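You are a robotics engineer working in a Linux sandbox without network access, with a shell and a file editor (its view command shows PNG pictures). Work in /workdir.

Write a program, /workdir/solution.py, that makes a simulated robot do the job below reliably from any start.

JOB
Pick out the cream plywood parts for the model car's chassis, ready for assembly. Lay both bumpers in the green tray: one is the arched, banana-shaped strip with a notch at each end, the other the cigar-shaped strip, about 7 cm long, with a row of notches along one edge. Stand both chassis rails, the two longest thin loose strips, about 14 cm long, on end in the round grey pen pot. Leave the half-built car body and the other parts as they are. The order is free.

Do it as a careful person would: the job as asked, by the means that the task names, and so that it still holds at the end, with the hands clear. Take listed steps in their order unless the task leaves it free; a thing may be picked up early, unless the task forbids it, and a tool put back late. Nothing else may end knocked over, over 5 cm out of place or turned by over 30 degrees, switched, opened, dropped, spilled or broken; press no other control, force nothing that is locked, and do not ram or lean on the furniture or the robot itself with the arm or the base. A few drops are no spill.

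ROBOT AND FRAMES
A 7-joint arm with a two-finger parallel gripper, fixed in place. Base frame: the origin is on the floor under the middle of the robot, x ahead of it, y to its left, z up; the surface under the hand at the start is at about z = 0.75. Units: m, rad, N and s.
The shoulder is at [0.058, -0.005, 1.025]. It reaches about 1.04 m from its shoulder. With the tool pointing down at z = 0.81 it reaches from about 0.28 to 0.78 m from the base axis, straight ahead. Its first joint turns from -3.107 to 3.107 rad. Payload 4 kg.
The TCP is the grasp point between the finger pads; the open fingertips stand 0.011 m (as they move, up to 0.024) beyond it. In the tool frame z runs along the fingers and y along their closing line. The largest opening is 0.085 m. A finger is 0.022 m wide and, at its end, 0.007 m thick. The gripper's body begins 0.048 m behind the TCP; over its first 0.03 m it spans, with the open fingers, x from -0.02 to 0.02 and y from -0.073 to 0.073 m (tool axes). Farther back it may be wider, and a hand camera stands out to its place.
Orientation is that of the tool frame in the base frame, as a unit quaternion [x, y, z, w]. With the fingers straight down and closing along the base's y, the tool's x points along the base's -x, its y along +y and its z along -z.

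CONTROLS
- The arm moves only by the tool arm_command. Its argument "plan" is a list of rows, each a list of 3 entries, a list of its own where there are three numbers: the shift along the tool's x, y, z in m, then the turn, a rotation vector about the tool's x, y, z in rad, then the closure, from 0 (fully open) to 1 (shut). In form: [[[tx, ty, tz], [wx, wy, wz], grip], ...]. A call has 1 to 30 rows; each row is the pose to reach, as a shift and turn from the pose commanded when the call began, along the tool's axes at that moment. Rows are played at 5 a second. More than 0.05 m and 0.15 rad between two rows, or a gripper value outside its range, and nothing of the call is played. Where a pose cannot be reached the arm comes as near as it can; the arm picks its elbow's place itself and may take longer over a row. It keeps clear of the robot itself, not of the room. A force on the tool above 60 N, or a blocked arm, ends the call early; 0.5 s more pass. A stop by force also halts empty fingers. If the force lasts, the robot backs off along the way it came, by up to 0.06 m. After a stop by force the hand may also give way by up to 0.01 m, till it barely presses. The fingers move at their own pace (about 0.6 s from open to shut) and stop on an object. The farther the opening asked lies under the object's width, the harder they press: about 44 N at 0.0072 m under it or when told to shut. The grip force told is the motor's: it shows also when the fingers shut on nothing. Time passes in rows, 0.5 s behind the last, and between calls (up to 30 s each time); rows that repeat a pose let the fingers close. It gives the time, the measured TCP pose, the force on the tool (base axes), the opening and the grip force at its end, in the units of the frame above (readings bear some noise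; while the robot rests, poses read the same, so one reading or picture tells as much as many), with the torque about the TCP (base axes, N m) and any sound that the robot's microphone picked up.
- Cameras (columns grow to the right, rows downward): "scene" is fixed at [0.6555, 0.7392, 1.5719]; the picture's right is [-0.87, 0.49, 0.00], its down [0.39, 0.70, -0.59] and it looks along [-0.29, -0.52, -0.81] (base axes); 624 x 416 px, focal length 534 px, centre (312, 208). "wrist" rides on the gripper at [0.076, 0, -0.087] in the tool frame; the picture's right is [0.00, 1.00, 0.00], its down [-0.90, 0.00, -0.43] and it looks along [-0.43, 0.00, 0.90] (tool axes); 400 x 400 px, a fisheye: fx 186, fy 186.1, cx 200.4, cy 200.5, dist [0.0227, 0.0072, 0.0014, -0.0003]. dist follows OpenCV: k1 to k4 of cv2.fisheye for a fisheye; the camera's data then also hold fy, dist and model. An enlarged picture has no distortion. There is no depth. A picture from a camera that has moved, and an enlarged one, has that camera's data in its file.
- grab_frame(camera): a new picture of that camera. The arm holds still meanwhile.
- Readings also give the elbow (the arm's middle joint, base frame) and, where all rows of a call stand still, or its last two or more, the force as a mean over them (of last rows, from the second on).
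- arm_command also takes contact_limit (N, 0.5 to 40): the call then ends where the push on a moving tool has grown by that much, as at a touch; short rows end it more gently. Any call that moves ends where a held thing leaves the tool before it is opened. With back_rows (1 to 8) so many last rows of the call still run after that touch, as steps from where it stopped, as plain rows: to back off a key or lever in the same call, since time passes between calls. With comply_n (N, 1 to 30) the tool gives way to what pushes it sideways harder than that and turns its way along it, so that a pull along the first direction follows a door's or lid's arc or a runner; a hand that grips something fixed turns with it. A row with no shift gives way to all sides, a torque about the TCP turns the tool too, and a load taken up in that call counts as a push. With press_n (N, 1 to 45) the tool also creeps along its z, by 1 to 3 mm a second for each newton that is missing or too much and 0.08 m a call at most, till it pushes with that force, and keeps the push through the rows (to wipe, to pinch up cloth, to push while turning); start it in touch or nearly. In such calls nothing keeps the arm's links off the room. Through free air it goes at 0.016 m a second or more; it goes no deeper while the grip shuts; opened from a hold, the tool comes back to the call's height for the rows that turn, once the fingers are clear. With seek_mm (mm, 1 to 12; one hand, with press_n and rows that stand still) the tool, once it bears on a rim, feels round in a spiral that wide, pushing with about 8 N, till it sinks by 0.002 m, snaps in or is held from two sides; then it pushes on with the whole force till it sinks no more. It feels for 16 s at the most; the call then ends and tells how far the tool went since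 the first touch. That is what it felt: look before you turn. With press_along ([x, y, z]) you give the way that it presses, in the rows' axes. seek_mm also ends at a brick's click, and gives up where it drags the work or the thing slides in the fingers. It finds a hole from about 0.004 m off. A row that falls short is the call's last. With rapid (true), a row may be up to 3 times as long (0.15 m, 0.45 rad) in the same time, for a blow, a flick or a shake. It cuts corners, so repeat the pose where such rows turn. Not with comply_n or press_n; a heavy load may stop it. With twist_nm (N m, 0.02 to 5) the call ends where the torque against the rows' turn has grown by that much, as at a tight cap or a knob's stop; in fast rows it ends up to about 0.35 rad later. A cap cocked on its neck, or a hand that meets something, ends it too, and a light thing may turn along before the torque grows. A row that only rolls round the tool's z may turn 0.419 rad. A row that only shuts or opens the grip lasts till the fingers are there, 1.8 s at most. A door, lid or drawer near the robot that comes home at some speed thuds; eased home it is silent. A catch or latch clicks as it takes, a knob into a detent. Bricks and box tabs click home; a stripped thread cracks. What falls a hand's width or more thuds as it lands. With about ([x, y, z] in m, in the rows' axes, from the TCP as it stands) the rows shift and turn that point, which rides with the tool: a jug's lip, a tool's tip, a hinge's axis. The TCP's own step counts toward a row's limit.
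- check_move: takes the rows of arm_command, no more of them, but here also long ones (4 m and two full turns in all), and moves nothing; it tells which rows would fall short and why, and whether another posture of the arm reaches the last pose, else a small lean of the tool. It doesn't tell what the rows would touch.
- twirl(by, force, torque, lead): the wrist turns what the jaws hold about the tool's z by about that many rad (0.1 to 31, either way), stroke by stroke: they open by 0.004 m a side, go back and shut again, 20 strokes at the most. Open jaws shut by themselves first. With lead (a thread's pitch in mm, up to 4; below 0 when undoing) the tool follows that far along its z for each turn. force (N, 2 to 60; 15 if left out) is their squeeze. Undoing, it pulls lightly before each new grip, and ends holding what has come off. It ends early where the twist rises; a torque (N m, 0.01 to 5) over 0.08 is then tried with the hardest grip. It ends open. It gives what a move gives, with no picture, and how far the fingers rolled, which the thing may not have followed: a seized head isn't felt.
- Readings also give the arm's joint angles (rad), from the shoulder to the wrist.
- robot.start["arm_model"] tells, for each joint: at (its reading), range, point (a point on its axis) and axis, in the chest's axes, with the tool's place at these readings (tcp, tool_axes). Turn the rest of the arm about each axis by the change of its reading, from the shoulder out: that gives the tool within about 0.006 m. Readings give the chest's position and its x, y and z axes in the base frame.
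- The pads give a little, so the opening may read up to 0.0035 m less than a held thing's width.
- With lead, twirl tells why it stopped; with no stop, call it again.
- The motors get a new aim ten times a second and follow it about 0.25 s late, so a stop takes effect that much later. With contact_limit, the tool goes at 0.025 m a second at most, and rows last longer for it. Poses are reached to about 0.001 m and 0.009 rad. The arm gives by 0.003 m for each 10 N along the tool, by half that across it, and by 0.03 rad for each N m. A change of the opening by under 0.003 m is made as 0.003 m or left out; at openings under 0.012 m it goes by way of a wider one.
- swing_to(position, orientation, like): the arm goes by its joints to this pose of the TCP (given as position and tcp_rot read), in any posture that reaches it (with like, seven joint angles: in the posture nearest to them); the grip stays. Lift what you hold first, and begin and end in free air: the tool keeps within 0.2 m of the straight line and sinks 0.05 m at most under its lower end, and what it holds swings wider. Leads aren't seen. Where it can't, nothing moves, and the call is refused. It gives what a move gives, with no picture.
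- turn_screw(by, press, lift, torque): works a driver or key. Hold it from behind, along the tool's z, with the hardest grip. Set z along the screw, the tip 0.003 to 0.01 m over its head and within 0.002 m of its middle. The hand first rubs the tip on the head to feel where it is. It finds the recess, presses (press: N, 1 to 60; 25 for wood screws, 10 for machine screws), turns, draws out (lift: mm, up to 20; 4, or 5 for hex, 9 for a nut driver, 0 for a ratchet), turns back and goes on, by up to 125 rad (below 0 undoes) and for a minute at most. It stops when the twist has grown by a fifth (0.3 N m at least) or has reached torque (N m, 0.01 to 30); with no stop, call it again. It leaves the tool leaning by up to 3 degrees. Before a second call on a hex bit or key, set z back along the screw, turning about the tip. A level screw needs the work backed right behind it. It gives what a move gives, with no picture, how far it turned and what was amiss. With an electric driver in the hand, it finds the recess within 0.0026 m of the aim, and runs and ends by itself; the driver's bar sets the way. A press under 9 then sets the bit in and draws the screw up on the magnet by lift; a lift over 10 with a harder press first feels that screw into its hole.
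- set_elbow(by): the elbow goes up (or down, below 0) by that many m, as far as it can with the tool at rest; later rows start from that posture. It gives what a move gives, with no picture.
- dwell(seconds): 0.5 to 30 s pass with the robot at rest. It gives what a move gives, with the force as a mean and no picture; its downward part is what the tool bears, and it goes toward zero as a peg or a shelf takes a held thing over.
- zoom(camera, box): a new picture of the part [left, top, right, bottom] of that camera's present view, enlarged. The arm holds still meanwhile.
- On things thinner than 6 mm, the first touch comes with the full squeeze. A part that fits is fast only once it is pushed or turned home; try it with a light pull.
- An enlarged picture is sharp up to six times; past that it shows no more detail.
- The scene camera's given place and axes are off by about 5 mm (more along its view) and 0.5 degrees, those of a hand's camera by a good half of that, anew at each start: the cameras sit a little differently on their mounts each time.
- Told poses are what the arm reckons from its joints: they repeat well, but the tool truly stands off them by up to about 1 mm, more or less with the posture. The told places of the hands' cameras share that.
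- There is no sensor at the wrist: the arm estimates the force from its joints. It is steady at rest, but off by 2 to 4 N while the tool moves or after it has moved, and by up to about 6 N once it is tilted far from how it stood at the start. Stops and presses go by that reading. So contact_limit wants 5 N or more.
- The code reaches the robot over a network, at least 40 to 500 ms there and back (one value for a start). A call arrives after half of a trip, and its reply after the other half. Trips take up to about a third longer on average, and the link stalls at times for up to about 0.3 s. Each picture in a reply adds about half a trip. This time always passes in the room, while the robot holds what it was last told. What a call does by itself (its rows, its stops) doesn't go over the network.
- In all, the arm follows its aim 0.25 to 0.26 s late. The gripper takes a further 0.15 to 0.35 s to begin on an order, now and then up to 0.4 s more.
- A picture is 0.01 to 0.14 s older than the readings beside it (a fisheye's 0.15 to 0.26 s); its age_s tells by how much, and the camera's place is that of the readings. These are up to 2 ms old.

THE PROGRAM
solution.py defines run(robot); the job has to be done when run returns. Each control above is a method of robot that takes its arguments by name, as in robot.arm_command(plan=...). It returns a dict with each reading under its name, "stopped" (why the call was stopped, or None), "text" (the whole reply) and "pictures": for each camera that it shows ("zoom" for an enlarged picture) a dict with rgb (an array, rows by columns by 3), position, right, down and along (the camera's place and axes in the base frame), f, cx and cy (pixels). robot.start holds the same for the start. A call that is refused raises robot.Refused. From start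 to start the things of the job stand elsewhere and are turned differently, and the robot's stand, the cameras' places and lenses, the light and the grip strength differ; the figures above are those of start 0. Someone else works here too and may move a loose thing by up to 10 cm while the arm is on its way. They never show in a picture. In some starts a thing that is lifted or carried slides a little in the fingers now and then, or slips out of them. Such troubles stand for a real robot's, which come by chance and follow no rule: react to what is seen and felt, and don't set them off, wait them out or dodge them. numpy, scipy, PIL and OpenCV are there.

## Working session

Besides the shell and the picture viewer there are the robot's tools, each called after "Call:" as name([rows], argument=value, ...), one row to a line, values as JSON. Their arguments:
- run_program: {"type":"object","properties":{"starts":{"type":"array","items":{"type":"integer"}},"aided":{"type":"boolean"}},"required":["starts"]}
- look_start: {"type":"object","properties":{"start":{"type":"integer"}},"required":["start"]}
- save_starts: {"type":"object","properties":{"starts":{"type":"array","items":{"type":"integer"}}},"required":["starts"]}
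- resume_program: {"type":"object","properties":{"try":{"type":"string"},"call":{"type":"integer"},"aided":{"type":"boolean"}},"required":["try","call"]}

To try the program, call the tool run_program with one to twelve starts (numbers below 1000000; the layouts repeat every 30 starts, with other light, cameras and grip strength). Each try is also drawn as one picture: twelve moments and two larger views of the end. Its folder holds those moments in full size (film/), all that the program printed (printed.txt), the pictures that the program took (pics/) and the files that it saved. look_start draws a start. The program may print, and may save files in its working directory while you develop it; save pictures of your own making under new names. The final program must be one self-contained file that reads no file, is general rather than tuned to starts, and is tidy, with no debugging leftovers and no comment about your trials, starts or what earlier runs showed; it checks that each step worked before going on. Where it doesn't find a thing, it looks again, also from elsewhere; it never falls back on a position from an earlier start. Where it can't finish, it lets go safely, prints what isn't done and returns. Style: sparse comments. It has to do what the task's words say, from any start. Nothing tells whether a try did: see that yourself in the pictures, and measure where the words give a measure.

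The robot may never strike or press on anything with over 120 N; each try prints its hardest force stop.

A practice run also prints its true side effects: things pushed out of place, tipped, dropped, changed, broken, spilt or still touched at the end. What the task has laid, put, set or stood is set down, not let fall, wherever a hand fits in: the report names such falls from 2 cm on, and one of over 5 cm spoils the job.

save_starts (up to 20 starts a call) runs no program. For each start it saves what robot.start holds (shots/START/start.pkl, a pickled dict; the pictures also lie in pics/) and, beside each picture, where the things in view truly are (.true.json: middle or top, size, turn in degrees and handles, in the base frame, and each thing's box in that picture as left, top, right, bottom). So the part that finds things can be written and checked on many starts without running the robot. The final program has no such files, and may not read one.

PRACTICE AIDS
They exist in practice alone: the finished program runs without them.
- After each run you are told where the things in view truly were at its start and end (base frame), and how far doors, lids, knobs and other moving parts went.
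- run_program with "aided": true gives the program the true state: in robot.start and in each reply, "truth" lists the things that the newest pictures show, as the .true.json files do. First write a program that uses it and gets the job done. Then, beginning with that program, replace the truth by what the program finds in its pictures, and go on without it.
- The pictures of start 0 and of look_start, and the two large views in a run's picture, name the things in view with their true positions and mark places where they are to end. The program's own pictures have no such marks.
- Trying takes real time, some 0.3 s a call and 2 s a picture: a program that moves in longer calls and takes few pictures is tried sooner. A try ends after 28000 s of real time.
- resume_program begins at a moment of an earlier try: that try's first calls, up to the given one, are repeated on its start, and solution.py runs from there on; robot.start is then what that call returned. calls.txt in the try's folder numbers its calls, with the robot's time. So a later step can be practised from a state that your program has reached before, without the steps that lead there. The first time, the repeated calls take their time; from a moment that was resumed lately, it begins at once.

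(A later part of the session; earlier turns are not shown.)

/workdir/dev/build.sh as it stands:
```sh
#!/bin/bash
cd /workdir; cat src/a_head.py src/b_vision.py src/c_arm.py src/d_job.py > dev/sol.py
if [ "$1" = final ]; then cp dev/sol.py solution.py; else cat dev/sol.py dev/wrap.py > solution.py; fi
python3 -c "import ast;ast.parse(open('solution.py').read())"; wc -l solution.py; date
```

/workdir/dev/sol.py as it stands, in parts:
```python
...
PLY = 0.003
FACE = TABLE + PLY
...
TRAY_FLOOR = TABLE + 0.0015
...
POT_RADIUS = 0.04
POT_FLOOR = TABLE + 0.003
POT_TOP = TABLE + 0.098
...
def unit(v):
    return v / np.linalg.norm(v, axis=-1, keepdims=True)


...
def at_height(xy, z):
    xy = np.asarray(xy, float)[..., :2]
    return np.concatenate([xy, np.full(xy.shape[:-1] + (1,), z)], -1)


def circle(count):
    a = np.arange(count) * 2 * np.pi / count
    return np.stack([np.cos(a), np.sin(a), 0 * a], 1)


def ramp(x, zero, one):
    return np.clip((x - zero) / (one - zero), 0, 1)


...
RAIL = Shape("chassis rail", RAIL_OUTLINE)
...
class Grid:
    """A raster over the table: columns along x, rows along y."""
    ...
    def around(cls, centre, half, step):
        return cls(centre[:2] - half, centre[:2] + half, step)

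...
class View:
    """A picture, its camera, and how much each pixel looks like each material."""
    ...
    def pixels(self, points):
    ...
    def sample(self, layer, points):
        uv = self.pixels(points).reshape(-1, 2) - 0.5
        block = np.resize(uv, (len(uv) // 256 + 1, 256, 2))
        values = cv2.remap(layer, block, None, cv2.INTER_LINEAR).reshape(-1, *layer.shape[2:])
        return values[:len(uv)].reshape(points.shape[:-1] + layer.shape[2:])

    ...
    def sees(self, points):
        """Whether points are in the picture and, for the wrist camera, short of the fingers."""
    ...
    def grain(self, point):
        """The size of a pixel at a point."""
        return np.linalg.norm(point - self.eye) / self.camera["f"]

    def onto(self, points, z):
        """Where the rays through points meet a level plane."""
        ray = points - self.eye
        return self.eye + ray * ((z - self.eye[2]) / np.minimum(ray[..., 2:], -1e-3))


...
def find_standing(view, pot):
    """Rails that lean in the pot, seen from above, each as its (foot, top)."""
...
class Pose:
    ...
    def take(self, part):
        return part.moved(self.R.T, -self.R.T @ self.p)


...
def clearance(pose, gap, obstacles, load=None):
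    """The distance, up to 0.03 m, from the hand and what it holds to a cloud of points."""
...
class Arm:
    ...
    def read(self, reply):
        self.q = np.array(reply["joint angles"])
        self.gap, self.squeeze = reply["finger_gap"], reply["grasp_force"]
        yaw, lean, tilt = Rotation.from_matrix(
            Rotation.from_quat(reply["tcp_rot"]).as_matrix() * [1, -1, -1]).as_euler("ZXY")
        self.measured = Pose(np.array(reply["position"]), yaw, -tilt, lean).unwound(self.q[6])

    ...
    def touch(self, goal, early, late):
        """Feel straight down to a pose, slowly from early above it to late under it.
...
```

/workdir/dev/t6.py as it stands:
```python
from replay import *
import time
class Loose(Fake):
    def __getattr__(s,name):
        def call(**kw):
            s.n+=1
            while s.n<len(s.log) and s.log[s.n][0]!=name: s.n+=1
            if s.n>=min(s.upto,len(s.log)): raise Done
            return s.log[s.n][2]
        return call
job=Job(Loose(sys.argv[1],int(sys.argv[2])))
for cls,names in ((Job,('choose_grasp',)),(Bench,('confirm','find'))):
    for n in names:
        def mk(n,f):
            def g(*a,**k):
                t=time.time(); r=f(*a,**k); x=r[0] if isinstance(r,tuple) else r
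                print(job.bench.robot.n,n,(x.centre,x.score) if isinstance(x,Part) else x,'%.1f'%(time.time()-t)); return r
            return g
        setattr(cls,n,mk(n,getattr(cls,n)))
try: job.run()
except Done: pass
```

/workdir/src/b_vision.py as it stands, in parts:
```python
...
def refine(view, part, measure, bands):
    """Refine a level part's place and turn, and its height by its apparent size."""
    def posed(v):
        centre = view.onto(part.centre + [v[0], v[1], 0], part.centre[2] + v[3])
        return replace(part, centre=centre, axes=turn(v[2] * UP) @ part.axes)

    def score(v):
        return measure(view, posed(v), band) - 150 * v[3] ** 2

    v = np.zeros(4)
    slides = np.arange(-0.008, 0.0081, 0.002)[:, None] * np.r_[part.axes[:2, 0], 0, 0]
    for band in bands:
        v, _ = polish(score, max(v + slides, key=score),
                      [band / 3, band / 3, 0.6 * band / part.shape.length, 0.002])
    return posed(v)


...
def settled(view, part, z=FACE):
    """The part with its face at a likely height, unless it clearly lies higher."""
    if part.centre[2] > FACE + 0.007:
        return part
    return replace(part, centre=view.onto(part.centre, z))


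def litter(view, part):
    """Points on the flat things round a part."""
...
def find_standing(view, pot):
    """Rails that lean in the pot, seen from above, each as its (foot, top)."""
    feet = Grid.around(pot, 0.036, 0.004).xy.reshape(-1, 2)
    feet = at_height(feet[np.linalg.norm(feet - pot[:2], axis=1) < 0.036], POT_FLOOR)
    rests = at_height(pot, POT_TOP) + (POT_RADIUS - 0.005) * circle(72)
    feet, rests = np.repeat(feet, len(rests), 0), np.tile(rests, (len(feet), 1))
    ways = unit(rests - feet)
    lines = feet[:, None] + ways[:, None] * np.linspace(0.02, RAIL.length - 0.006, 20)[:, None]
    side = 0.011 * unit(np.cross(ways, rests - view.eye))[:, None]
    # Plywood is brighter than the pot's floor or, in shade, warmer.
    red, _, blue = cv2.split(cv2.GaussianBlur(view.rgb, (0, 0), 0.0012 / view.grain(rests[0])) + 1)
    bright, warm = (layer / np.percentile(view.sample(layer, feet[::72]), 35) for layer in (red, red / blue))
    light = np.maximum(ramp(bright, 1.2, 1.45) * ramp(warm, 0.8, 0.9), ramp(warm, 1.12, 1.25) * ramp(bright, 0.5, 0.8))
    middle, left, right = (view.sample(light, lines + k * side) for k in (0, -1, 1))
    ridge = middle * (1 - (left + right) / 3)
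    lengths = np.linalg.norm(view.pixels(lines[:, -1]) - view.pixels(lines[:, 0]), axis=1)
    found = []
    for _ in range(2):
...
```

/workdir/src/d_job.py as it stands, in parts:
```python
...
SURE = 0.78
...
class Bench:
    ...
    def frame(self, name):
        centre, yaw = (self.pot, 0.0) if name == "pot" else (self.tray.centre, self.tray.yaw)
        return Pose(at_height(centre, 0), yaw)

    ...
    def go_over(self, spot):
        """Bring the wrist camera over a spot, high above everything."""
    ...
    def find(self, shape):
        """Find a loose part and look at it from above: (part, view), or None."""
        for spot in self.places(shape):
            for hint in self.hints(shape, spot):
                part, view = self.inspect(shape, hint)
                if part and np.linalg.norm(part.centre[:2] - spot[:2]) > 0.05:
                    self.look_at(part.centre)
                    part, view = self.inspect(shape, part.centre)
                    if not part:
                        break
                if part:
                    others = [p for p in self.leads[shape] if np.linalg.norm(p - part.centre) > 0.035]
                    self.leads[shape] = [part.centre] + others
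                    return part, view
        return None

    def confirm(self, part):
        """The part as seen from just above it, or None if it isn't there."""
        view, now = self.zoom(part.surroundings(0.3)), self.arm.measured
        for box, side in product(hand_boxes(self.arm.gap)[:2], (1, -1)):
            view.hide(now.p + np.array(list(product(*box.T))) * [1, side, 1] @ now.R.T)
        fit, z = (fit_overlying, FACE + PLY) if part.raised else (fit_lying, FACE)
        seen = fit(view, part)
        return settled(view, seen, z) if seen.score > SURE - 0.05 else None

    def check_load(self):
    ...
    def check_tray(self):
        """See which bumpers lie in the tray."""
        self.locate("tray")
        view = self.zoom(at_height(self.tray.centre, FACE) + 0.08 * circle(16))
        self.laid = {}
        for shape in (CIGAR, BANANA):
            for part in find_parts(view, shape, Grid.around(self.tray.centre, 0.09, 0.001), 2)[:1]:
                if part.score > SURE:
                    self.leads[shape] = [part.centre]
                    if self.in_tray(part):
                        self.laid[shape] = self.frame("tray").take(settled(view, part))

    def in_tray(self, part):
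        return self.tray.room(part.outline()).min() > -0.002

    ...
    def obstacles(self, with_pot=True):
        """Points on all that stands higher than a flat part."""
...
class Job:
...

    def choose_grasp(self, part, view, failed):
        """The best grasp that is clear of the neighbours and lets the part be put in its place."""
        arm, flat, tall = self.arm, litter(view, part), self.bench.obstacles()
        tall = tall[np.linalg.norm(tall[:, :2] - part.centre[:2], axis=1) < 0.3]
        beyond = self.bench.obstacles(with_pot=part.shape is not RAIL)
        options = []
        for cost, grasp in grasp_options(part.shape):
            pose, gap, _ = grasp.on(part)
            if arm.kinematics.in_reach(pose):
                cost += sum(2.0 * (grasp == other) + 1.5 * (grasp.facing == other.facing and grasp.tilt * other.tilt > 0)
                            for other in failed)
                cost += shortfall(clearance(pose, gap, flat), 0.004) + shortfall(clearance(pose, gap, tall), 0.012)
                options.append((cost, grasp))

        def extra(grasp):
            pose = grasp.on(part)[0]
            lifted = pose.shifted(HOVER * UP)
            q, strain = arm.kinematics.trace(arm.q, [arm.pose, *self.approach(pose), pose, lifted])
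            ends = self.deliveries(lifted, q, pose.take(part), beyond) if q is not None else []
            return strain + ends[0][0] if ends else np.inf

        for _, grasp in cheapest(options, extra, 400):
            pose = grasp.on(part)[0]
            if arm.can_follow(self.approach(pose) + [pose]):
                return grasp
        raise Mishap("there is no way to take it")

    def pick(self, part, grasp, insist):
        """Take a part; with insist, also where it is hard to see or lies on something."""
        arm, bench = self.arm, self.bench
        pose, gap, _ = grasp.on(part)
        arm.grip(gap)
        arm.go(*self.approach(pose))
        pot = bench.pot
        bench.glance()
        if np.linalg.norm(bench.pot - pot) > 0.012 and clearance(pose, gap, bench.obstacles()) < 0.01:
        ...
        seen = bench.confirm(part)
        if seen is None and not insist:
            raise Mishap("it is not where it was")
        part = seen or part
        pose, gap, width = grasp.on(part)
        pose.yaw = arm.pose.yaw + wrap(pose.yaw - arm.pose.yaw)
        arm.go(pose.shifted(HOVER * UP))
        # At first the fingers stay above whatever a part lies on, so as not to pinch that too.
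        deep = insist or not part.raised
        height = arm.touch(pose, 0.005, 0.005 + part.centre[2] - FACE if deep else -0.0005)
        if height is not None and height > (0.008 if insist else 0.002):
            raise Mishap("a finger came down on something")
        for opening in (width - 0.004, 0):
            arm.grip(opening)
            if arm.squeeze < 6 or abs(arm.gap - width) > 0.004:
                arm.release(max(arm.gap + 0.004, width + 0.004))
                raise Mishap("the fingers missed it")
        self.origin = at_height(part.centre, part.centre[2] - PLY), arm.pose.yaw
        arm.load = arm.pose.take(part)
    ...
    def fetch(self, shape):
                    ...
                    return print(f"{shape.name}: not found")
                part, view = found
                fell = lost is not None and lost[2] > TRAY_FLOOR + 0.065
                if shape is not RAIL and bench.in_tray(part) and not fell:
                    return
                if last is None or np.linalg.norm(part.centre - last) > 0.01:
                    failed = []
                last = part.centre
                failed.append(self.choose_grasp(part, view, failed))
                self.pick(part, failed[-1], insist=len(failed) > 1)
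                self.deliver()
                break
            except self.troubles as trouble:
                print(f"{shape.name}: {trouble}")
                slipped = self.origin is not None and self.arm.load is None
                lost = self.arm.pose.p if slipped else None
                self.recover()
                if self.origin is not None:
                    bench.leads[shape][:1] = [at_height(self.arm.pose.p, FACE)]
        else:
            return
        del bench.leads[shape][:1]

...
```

View /workdir/dev/o.png

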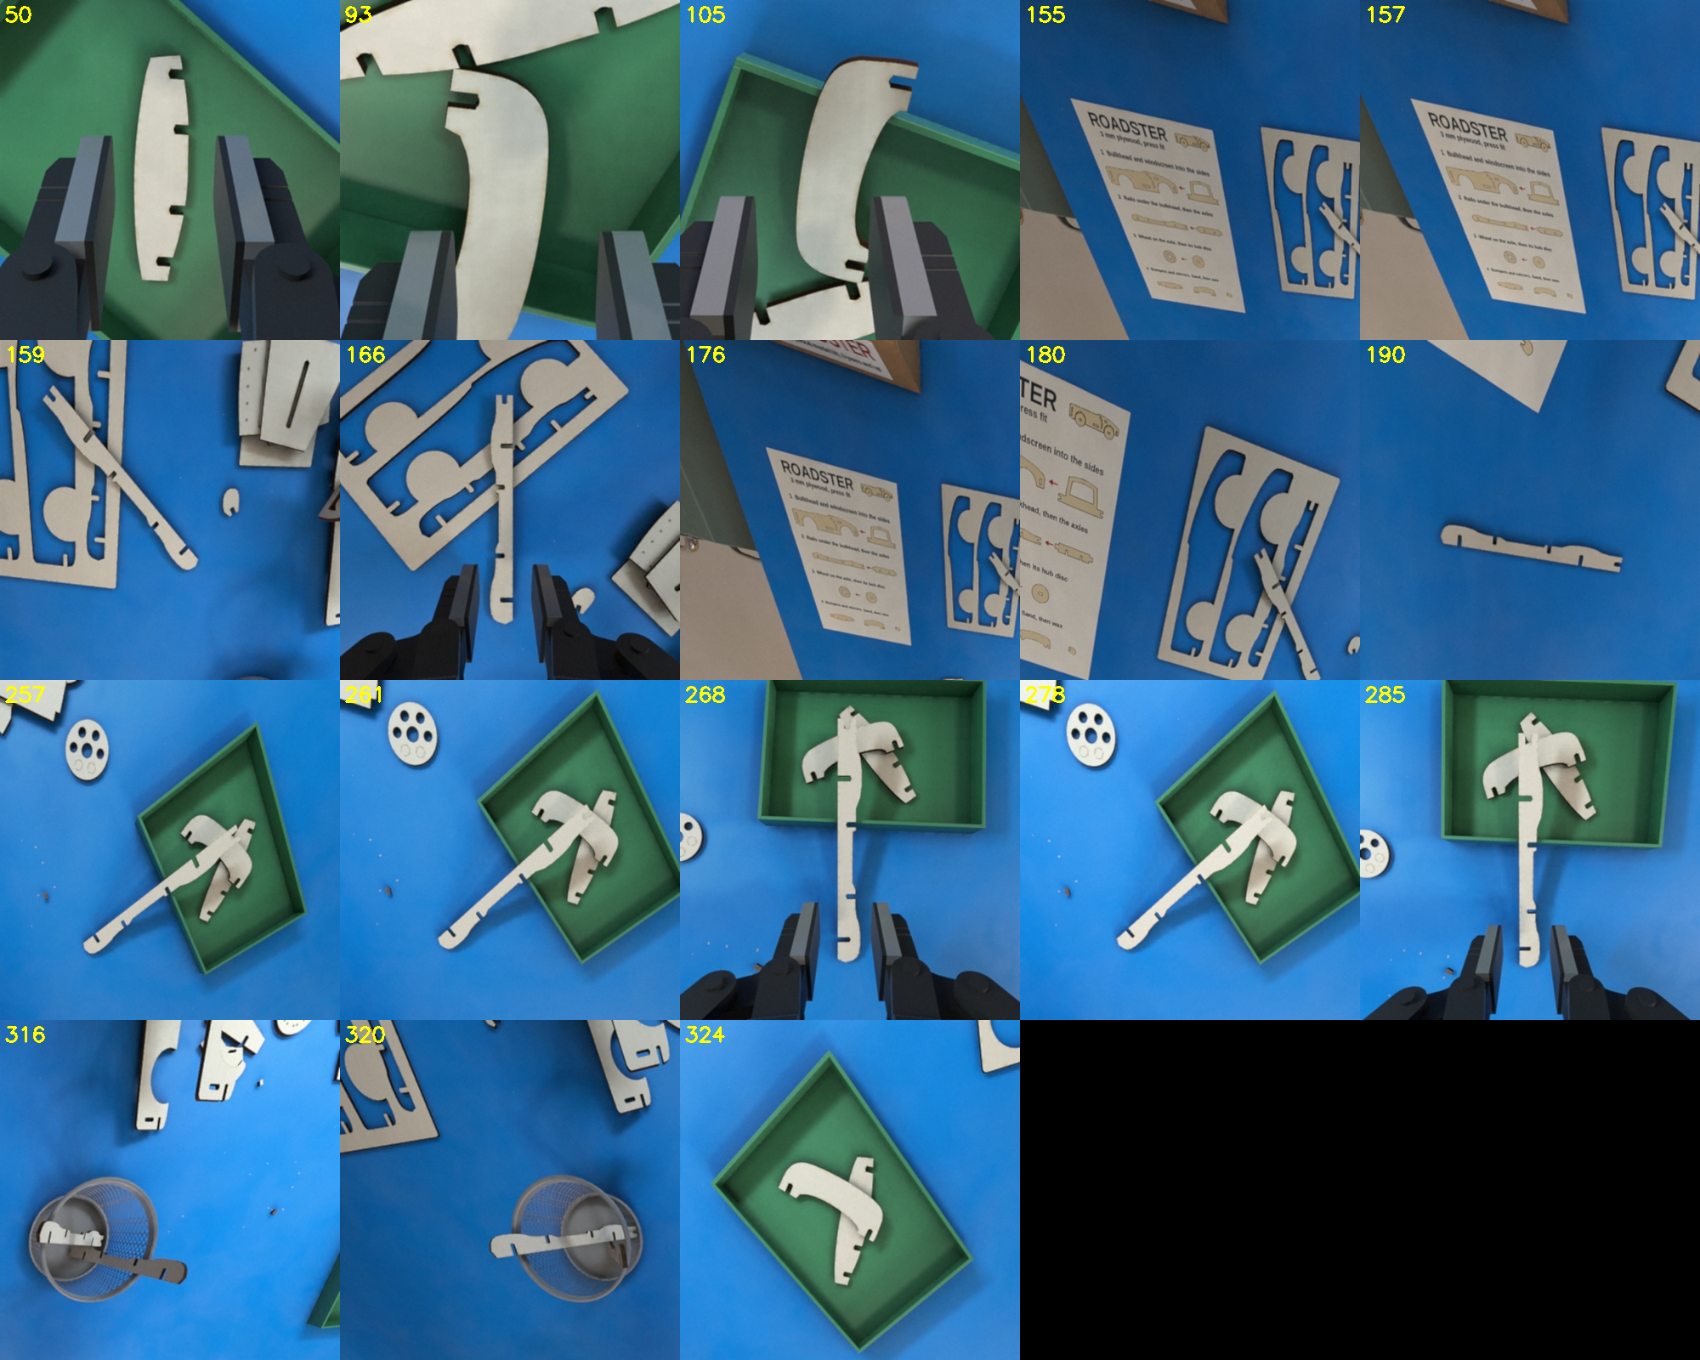

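```bash
cd /workdir/dev && cat > potset.py <<'EOF'
import sys,pickle,glob,os; sys.path.insert(0,'/workdir/dev')
from sol import *
fn='/workdir/dev/potset.pkl'
data=pickle.load(open(fn,'rb')) if os.path.exists(fn) else {}
for run in sorted(glob.glob('/workdir/runs/*/log.pkl')):
    key=run.split('/')[-2]
    if key in data or int(key[:3])<11: continue
    log=pickle.load(open(run,'rb')); out=[]
    for n,(name,kw,r) in enumerate(log):
        if name!='zoom' or kw['camera']!='wrist' or not isinstance(r,dict): continue
        T=r.get('truth',[]); pots=[t for t in T if t['name']=='pen pot']; pic=r['pictures']['zoom']
        if not pots or not 250<pic['f']<340 or not 1.03<pic['position'][2]<1.055: continue
        pot=np.array(pots[0]['centre'][:2])
        rails=[t for t in T if 'rail' in t['name'] and t['centre'][2]>0.8]
        off=np.linalg.norm(np.array(pic['position'][:2])-pot)
        if off>0.1 or any(t['foot_top_z'][0]>0.76 for t in rails): continue
        v=View(pic,np.array([0,0,-0.003]))
        if not v.sees(at_height(pot,POT_TOP+0.03)+0.055*circle(8)).all(): continue
        if any(o[3]==len(rails) and np.linalg.norm(np.array(o[1]['position'])-pic['position'])<0.01 for o in out): continue
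        out.append((n,pic,pot,len(rails),off))
    data[key]=out; del log
pickle.dump(data,open(fn,'wb')); print({k:len(v) for k,v in data.items()})
EOF
python3 potset.py; cat > t13.py <<'EOF'
import sys,pickle; sys.path.insert(0,'/workdir/dev')
from sol import *
def new(view, pot):
    feet = Grid.around(pot, 0.036, 0.004).xy.reshape(-1, 2)
    feet = at_height(feet[np.linalg.norm(feet - pot[:2], axis=1) < 0.036], POT_FLOOR)
    rests = at_height(pot, POT_TOP) + (POT_RADIUS - 0.005) * circle(72)
    feet, rests = np.repeat(feet, len(rests), 0), np.tile(rests, (len(feet), 1))
    ways = unit(rests - feet)
    lines = feet[:, None] + ways[:, None] * np.linspace(0.02, RAIL.length - 0.006, 20)[:, None]
    side = 0.011 * unit(np.cross(ways, rests - view.eye))[:, None]
    red, _, blue = cv2.split(cv2.GaussianBlur(view.rgb, (0, 0), 0.0012 / view.grain(rests[0])) + 1)
    bright, warm = (layer / np.percentile(view.sample(layer, feet[::72]), 35) for layer in (red, red / blue))
    light = np.maximum(ramp(bright, 1.2, 1.45) * ramp(warm, 0.8, 0.9), ramp(warm, 1.12, 1.25) * ramp(bright, 0.5, 0.8))
    upper = np.maximum(light, ramp(warm, 0.9, 1.05))
    off_floor = np.linalg.norm(view.onto(lines, POT_FLOOR)[..., :2] - pot[:2], axis=-1) > POT_RADIUS + 0.008
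    middle, left, right = (np.where(off_floor, view.sample(upper, lines + k * side), view.sample(light, lines + k * side)) for k in (0, -1, 1))
    ridge = middle * (1 - (left + right) / 3)
    steps = np.linalg.norm(np.gradient(view.pixels(lines), axis=1), axis=-1) * view.grain(rests[0])
    found = []; ev=[]
    weight = np.where(off_floor, 1, W)
    for _ in range(3):
        evidence = ((ridge - 0.35) * steps * weight).sum(1)
        best = np.argmax(evidence); ev.append(evidence[best])
        found.append((feet[best], feet[best] + RAIL.length * ways[best]))
        taken = np.zeros(light.shape, np.float32)
        ends = view.pixels(np.array(found[-1])).astype(int)
        cv2.line(taken, tuple(ends[0]), tuple(ends[1]), 1, int(0.017 / view.grain(rests[0])) + 1)
        ridge = ridge + (0.25 - ridge) * view.sample(taken, lines)
    return found, ev
W=float(sys.argv[1])
data=pickle.load(open('/workdir/dev/potset.pkl','rb')); ims=[]
for k,out in data.items():
    for n,pic,pot,cnt,off in out:
        v=View(pic,np.array([0,0,-0.003])); f,ev=new(v,pot); old=len(find_standing(v,pot))
        print(k,n,'off %.2f'%off,'true',cnt,'old',old,'ev',np.round(np.array(ev[:cnt])*1000),'| false',np.round(np.array(ev[cnt:cnt+1])*1000))
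        im=pic['rgb'].copy()
        for j,e in enumerate(f[:cnt+1]):
            a,b=v.pixels(np.array(e)).astype(int); c=(255,0,0) if j<cnt else (255,255,0); cv2.line(im,tuple(a),tuple(b),c,1); cv2.circle(im,tuple(a),4,c,1)
        cv2.putText(im,f'{k[2:]} {n}',(5,25),0,0.7,(255,255,0),2); ims.append(cv2.resize(im,(250,250)))
while len(ims)%7: ims.append(0*ims[0])
cv2.imwrite('/workdir/dev/o.png',np.vstack([np.hstack(ims[k:k+7]) for k in range(0,len(ims),7)])[...,::-1])
EOF
python3 t13.py 0.6
```

```text
{'011_start0': 2, '012_start1': 0, '012_start14': 0, '012_start15': 0, '012_start25': 0, '012_start3': 0, '012_start8': 0, '014_start1': 2, '014_start25': 1, '014_start3': 4, '016_start0': 2, '016_start14': 5, '016_start15': 1, '016_start25': 2, '016_start8': 2, '018_start2': 4}
011_start0 201 off 0.01 true 1 old 1 ev [41.] | false [14.]
011_start0 233 off 0.00 true 2 old 2 ev [29. 27.] | false [5.]
014_start1 122 off 0.00 true 1 old 1 ev [35.] | false [-3.]
014_start1 158 off 0.01 true 2 old 2 ev [36. 36.] | false [-3.]
014_start25 130 off 0.00 true 1 old 1 ev [38.] | false [11.]
014_start3 168 off 0.00 true 1 old 1 ev [34.] | false [5.]
014_start3 207 off 0.00 true 2 old 2 ev [33. 19.] | false [6.]
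014_start3 211 off 0.07 true 2 old 1 ev [50.  8.] | false [2.]
014_start3 215 off 0.07 true 2 old 1 ev [41.  4.] | false [-0.]
016_start0 127 off 0.00 true 1 old 1 ev [28.] | false [4.]
016_start0 163 off 0.00 true 2 old 2 ev [33. 24.] | false [5.]
016_start14 130 off 0.00 true 1 old 1 ev [18.] | false [1.]
016_start14 174 off 0.01 true 2 old 1 ev [14.  8.] | false [4.]
016_start14 178 off 0.07 true 2 old 1 ev [22. 17.] | false [-0.]
016_start14 182 off 0.07 true 2 old 1 ev [9. 2.] | false [0.]
016_start14 194 off 0.00 true 2 old 1 ev [13. 11.] | false [5.]
016_start15 199 off 0.00 true 2 old 2 ev [34. 19.] | false [6.]
016_start25 140 off 0.02 true 1 old 1 ev [40.] | false [7.]
016_start25 176 off 0.00 true 2 old 2 ev [40. 28.] | false [2.]
016_start8 126 off 0.01 true 1 old 1 ev [32.] | false [-2.]
016_start8 161 off 0.00 true 2 old 2 ev [31. 21.] | false [7.]
018_start2 226 off 0.00 true 1 old 1 ev [34.] | false [3.]
018_start2 312 off 0.00 true 2 old 1 ev [31. 15.] | false [2.]
018_start2 316 off 0.07 true 2 old 1 ev [43. 14.] | false [3.]
018_start2 320 off 0.07 true 2 old 1 ev [49.  2.] | false [-0.]
```

View /workdir/dev/o.png

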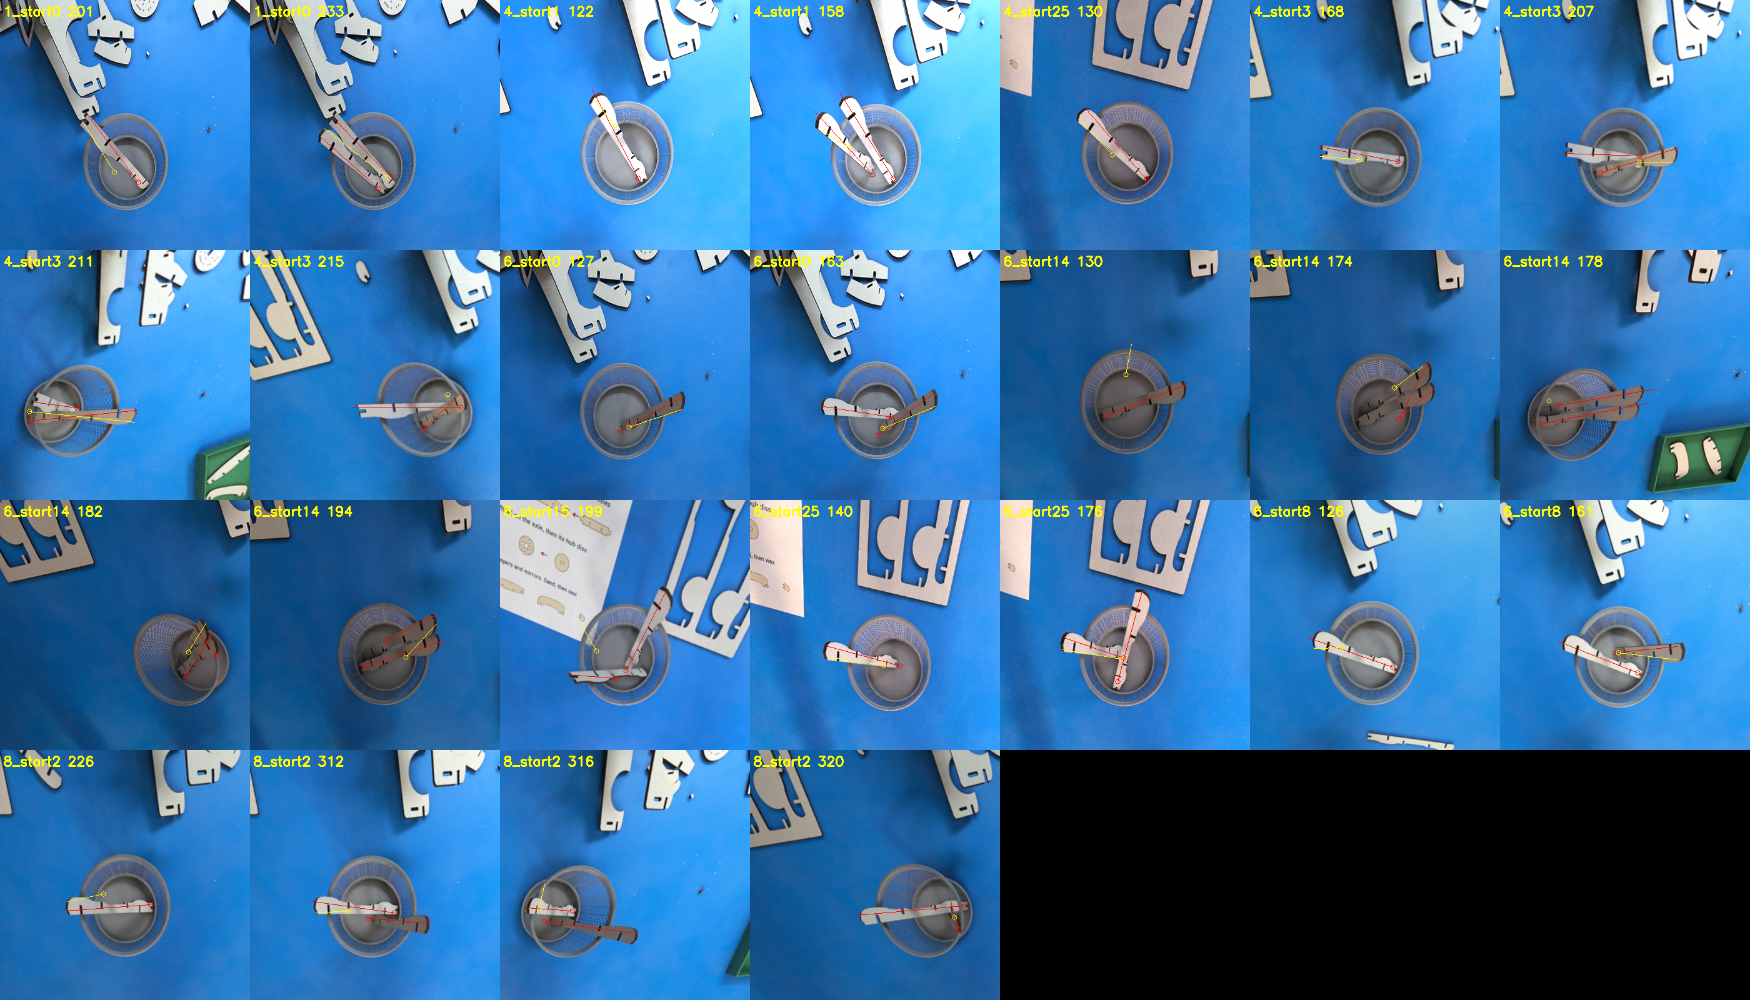

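```bash
cd /workdir/dev && cat > t14.py <<'EOF'
import sys,pickle; sys.path.insert(0,'/workdir/dev')
from sol import *
def prep(view,pot):
    feet = Grid.around(pot, 0.036, 0.004).xy.reshape(-1, 2)
    feet = at_height(feet[np.linalg.norm(feet - pot[:2], axis=1) < 0.036], POT_FLOOR)
    rests = at_height(pot, POT_TOP) + (POT_RADIUS - 0.005) * circle(72)
    feet, rests = np.repeat(feet, len(rests), 0), np.tile(rests, (len(feet), 1))
    ways = unit(rests - feet)
    lines = feet[:, None] + ways[:, None] * np.linspace(0.02, RAIL.length - 0.006, 20)[:, None]
    side = 0.011 * unit(np.cross(ways, rests - view.eye))[:, None]
    red, _, blue = cv2.split(cv2.GaussianBlur(view.rgb, (0, 0), 0.0012 / view.grain(rests[0])) + 1)
    bright, warm = (layer / np.percentile(view.sample(layer, feet[::72]), 35) for layer in (red, red / blue))
    B=[view.sample(bright, lines + k * side) for k in (0,-1,1)]; Wm=[view.sample(warm, lines + k * side) for k in (0,-1,1)]
    off = np.linalg.norm(view.onto(lines, POT_FLOOR)[..., :2] - pot[:2], axis=-1) > POT_RADIUS + 0.008
    px=view.pixels(lines)
    steps = np.linalg.norm(np.gradient(px, axis=1), axis=-1) * view.grain(rests[0])
    return B,Wm,off,steps,px,view.grain(rests[0])
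def run(P,lo,hi,W,base,width,mode,sidew):
    B,Wm,off,steps,px,g=P
    L=[]
    for b,w in zip(B,Wm):
        light = np.maximum(ramp(b, 1.2, 1.45) * ramp(w, 0.8, 0.9), ramp(w, 1.12, 1.25) * ramp(b, 0.5, 0.8))
        L.append(np.where(off,np.maximum(light,ramp(w,lo,hi)),light))
    ridge=L[0]*(1-(L[1]+L[2])*sidew) if mode==0 else L[0]*(1-np.minimum(L[1],L[2])*2*sidew)
    gain=(ridge-base)*steps*np.where(off,1,W); ev=[]
    for _ in range(3):
        e=gain.sum(1); k=np.argmax(e); ev.append(e[k]*1000)
        a,b=px[k,0],px[k,-1]; d=b-a; t=np.clip(((px-a)@d)/(d@d+1e-9),-0.2,1.1); dist=np.linalg.norm(px-a-t[...,None]*d,axis=-1)*g
        gain=np.where(dist<width,np.minimum(gain,0),gain)
    return ev
data=pickle.load(open('/workdir/dev/potset.pkl','rb'))
S=[(k,n,cnt,prep(View(pic,np.array([0,0,-0.003])),pot)) for k,out in data.items() for n,pic,pot,cnt,off in out if off<0.03]
res=[]
for p in product((0.75,0.85),(0.15,),(0.3,0.6),(0.3,0.45),(0.009,0.012),(0,1),(0.33,0.45)):
    q=(p[0],p[0]+p[1])+p[2:]
    T=[];F=[];par=[]
    for k,n,cnt,P in S:
        ev=run(P,*q); (par if 'start14' in k and cnt==2 else T).append(min(ev[:cnt])); F.append(ev[cnt])
    res.append((min(T)-max(F),q,np.round(sorted(T)[:3]),np.round(sorted(F)[-3:]),np.round(par)))
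for r in sorted(res,key=lambda r:-r[0])[:14]: print(r)
EOF
time python3 t14.py | sed 's/np.float[0-9]*//g'
```

```text
((9.98490889736535), (0.75, 0.9, 0.3, 0.3, 0.012, 0, 0.45), array([17., 17., 18.]), array([5., 7., 7.]), array([7., 7.]))
((9.889458573222264), (0.85, 1.0, 0.3, 0.3, 0.012, 0, 0.45), array([17., 17., 18.]), array([3., 5., 7.]), array([6., 7.]))
((9.375199720768245), (0.85, 1.0, 0.6, 0.3, 0.012, 0, 0.45), array([16., 21., 21.]), array([5., 6., 7.]), array([11., 11.]))
((9.240775836551212), (0.75, 0.9, 0.6, 0.3, 0.012, 0, 0.45), array([16., 20., 20.]), array([4., 6., 7.]), array([ 7., 10.]))
((8.528176093146179), (0.85, 1.0, 0.3, 0.45, 0.012, 0, 0.45), array([12., 12., 13.]), array([2., 4., 4.]), array([5., 4.]))
((8.485666056945272), (0.85, 1.0, 0.6, 0.3, 0.012, 0, 0.33), array([17., 21., 21.]), array([4., 6., 8.]), array([ 8., 14.]))
((8.130777296841035), (0.75, 0.9, 0.6, 0.3, 0.012, 0, 0.33), array([17., 20., 21.]), array([6., 8., 9.]), array([ 8., 13.]))
((8.031906398347946), (0.75, 0.9, 0.3, 0.45, 0.012, 0, 0.45), array([12., 12., 13.]), array([2., 2., 4.]), array([5., 4.]))
((7.902996990742244), (0.75, 0.9, 0.3, 0.3, 0.012, 0, 0.33), array([18., 18., 18.]), array([ 6.,  9., 10.]), array([10.,  9.]))
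((7.826930679930417), (0.85, 1.0, 0.6, 0.45, 0.012, 0, 0.45), array([11., 14., 14.]), array([3., 3., 3.]), array([4., 4.]))
((7.257784424035939), (0.85, 1.0, 0.3, 0.45, 0.012, 0, 0.33), array([12., 13., 13.]), array([3., 4., 5.]), array([4., 4.]))
((7.02552404680306), (0.85, 1.0, 0.3, 0.3, 0.012, 0, 0.33), array([17., 18., 18.]), array([ 4.,  5., 10.]), array([8., 7.]))
((6.87917331179545), (0.75, 0.9, 0.6, 0.45, 0.012, 0, 0.45), array([10., 13., 15.]), array([2., 2., 3.]), array([4., 4.]))
((6.68238092619146), (0.85, 1.0, 0.6, 0.45, 0.012, 0, 0.33), array([11., 14., 14.]), array([3., 4., 5.]), array([7., 4.]))
real	1m20.384s
user	1m19.417s
sys	0m1.291s
```

```bash
cd /workdir && python3 - <<'EOF'
def sub(path, old, new):
    s=open(path).read(); assert s.count(old)==1,(path,old,s.count(old)); open(path,'w').write(s.replace(old,new))
V='src/b_vision.py'; J='src/d_job.py'
s=open(V).read(); i=s.index('    # Plywood is brighter than the pot'); 
open(V,'w').write(s[:i]+'''    grain = view.grain(rests[0])
    red, _, blue = cv2.split(cv2.GaussianBlur(view.rgb, (0, 0), 0.0012 / grain) + 1)
    bright, warm = (layer / np.percentile(view.sample(layer, feet[::72]), 35)
                    for layer in (red, red / blue))
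    # Plywood is brighter or warmer than the pot's floor, and less blue than what lies round that.
    inner = np.maximum(ramp(bright, 1.2, 1.45) * ramp(warm, 0.8, 0.9),
                       ramp(warm, 1.12, 1.25) * ramp(bright, 0.5, 0.8))
    outer = np.maximum(inner, ramp(warm, 0.85, 1.0))
    outside = np.linalg.norm(view.onto(lines, POT_FLOOR)[..., :2] - pot, axis=-1) > POT_RADIUS + 0.008
    middle, left, right = (np.where(outside, view.sample(outer, points), view.sample(inner, points))
                           for points in (lines, lines - side, lines + side))
    steps = np.linalg.norm(np.gradient(view.pixels(lines), axis=1), axis=-1) * grain
    evidence = (middle * (1 - 0.45 * (left + right)) - 0.3) * steps * np.where(outside, 1, 0.6)
    found = []
    while len(found) < 2 and evidence.sum(1).max() > 0.0105:
        best = np.argmax(evidence.sum(1))
        found.append((feet[best], feet[best] + RAIL.length * ways[best]))
        ends = view.pixels(np.array(found[-1])).astype(int)
        taken = cv2.line(np.zeros_like(red), tuple(ends[0]), tuple(ends[1]), 1, int(0.024 / grain))
        evidence[(view.sample(taken, lines) > 0.5) & (evidence > 0)] = 0
    return found


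''')
sub(V,'''    slides = np.arange(-0.008, 0.0081, 0.002)[:, None] * np.r_[part.axes[:2, 0], 0, 0]
''','''    slides = np.array([np.r_[part.axes[:2, :2] @ offset, 0, 0]
                       for offset in product(np.arange(-0.008, 0.009, 0.002), (-0.003, 0, 0.003))])
''')
sub(J,'''        fit, z = (fit_overlying, FACE + PLY) if part.raised else (fit_lying, FACE)
        seen = fit(view, part)
        return settled(view, seen, z) if seen.score > SURE - 0.05 else None
''','''        for fit, z in ((fit_lying, FACE), (fit_overlying, FACE + PLY)):
            seen = fit(view, part)
            if seen.score > SURE - 0.05:
                return settled(view, seen, z)
        return None
''')
sub(J,'''                    if not part:
                        break
''','''                    if not part:
                        self.go_over(spot)
''')
sub(J,'''                    if self.in_tray(part):
                        self.laid[shape] = self.frame("tray").take(settled(view, part))
''','''                    if self.in_tray(part):
                        part.centre = view.onto(part.centre, TRAY_FLOOR + PLY)
                        self.laid[shape] = self.frame("tray").take(part)
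''')
sub(J,'''    def choose_grasp(self, part, view, failed):''','''    def choose_grasp(self, part, flat, failed):''')
sub(J,'''        arm, flat, tall = self.arm, litter(view, part), self.bench.obstacles()''','''        arm, tall = self.arm, self.bench.obstacles()''')
sub(J,'''    def pick(self, part, grasp, insist):''','''    def pick(self, part, grasp, flat, insist):''')
sub(J,'''        deep = insist or not part.raised
        height = arm.touch(pose, 0.005, 0.005 + part.centre[2] - FACE if deep else -0.0005)
''','''        shallow = part.raised and not insist and clearance(pose, 0.004, flat) < 0.001
        height = arm.touch(pose, 0.005, part.centre[2] - FACE + (-PLY - 0.0005 if shallow else 0.005))
''')
sub(J,'''                failed.append(self.choose_grasp(part, view, failed))
                self.pick(part, failed[-1], insist=len(failed) > 1)
''','''                flat = litter(view, part)
                failed.append(self.choose_grasp(part, flat, failed))
                self.pick(part, failed[-1], flat, insist=len(failed) > 1)
''')
sub(J,'''                slipped = self.origin is not None and self.arm.load is None
                lost = self.arm.pose.p if slipped else None
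''','''                if self.origin is not None and self.arm.load is None:
                    lost = self.arm.pose.p
''')
EOF
sed -n '/def fetch/,/def check(/p' src/d_job.py; dev/build.sh; cd dev; cat > t15.py <<'EOF'
import sys,pickle; sys.path.insert(0,'/workdir/dev')
from sol import *
data=pickle.load(open('/workdir/dev/potset.pkl','rb'))
for k,out in data.items():
    print(k,[(n,round(float(off),2),cnt,len(find_standing(View(pic,np.array([0,0,-0.003])),pot))) for n,pic,pot,cnt,off in out])
EOF
python3 t15.py; python3 t6.py /workdir/runs/016_start8 110
```

```text
    def fetch(self, shape):
        """Bring one loose part of a shape to its place."""
        bench, failed, last, lost = self.bench, [], None, None
        for _ in range(7):
            self.origin = None
            try:
                if shape is RAIL and lost is not None and self.fell_into_pot(lost):
                    break
                found = bench.find(shape)
                if found is None:
                    return print(f"{shape.name}: not found")
                part, view = found
                fell = lost is not None and lost[2] > TRAY_FLOOR + 0.065
                if shape is not RAIL and bench.in_tray(part) and not fell:
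                    return
                if last is None or np.linalg.norm(part.centre - last) > 0.01:
                    failed = []
                last = part.centre
                flat = litter(view, part)
                failed.append(self.choose_grasp(part, flat, failed))
                self.pick(part, failed[-1], flat, insist=len(failed) > 1)
                self.deliver()
                break
            except self.troubles as trouble:
                print(f"{shape.name}: {trouble}")
                if self.origin is not None and self.arm.load is None:
                    lost = self.arm.pose.p
                self.recover()
                if self.origin is not None:
                    bench.leads[shape][:1] = [at_height(self.arm.pose.p, FACE)]
        else:
            return
        del bench.leads[shape][:1]

    def fell_into_pot(self, lost):
        near = np.linalg.norm(lost[:2] - self.bench.pot) < 0.12
        inside = near and self.bench.count_standing(self.stood + 1) > self.stood
        self.stood += int(inside)
        return inside

    def check(self, shape):
1553 solution.py
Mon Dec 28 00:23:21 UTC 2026
011_start0 [(201, 0.01, 1, 1), (233, 0.0, 2, 2)]
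012_start1 []
012_start14 []
012_start15 []
012_start25 []
012_start3 []
012_start8 []
014_start1 [(122, 0.0, 1, 1), (158, 0.01, 2, 2)]
014_start25 [(130, 0.0, 1, 1)]
014_start3 [(168, 0.0, 1, 1), (207, 0.0, 2, 2), (211, 0.07, 2, 1), (215, 0.07, 2, 1)]
016_start0 [(127, 0.0, 1, 1), (163, 0.0, 2, 2)]
016_start14 [(130, 0.0, 1, 1), (174, 0.01, 2, 2), (178, 0.07, 2, 2), (182, 0.07, 2, 0), (194, 0.0, 2, 2)]
016_start15 [(199, 0.0, 2, 2)]
016_start25 [(140, 0.02, 1, 1), (176, 0.0, 2, 2)]
016_start8 [(126, 0.01, 1, 1), (161, 0.0, 2, 2)]
018_start2 [(226, 0.0, 1, 1), (312, 0.0, 2, 2), (316, 0.07, 2, 2), (320, 0.07, 2, 1)]
22 find (array([0.5801, 0.4051, 0.753 ]), np.float64(0.9694670518617652)) 8.3
23 choose_grasp Grasp(along=-0.004, facing=1, tilt=np.float64(0.24434609527920614)) 1.0
29 confirm (array([0.579 , 0.4051, 0.753 ]), np.float64(0.9650447533848593)) 0.1
56 find (array([0.5737, 0.4453, 0.753 ]), np.float64(0.9733537313839289)) 7.1
57 choose_grasp Grasp(along=0.012, facing=1, tilt=np.float64(0.15707963267948966)) 1.6
63 confirm (array([0.5737, 0.4436, 0.753 ]), np.float64(0.9776889356953781)) 0.1
95 find (array([0.6434, 0.1145, 0.753 ]), np.float64(0.9678267599133619)) 8.9
96 choose_grasp Grasp(along=-0.049, facing=1, tilt=np.float64(0.5235987755982988)) 0.8
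102 confirm (array([0.6426, 0.1123, 0.753 ]), np.float64(0.9686467307586581)) 0.2
```

```bash
cd /workdir && sed -i 's/clearance(pose, 0.004, flat) < 0.001/clearance(pose, width, flat) < 0.001/' src/d_job.py && dev/build.sh && df -h /workdir | tail -1 && du -sh runs
```

```text
1553 solution.py
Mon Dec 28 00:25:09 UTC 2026
/dev/vda        252G  2.7G   79G   4% /
1.2G	runs
```

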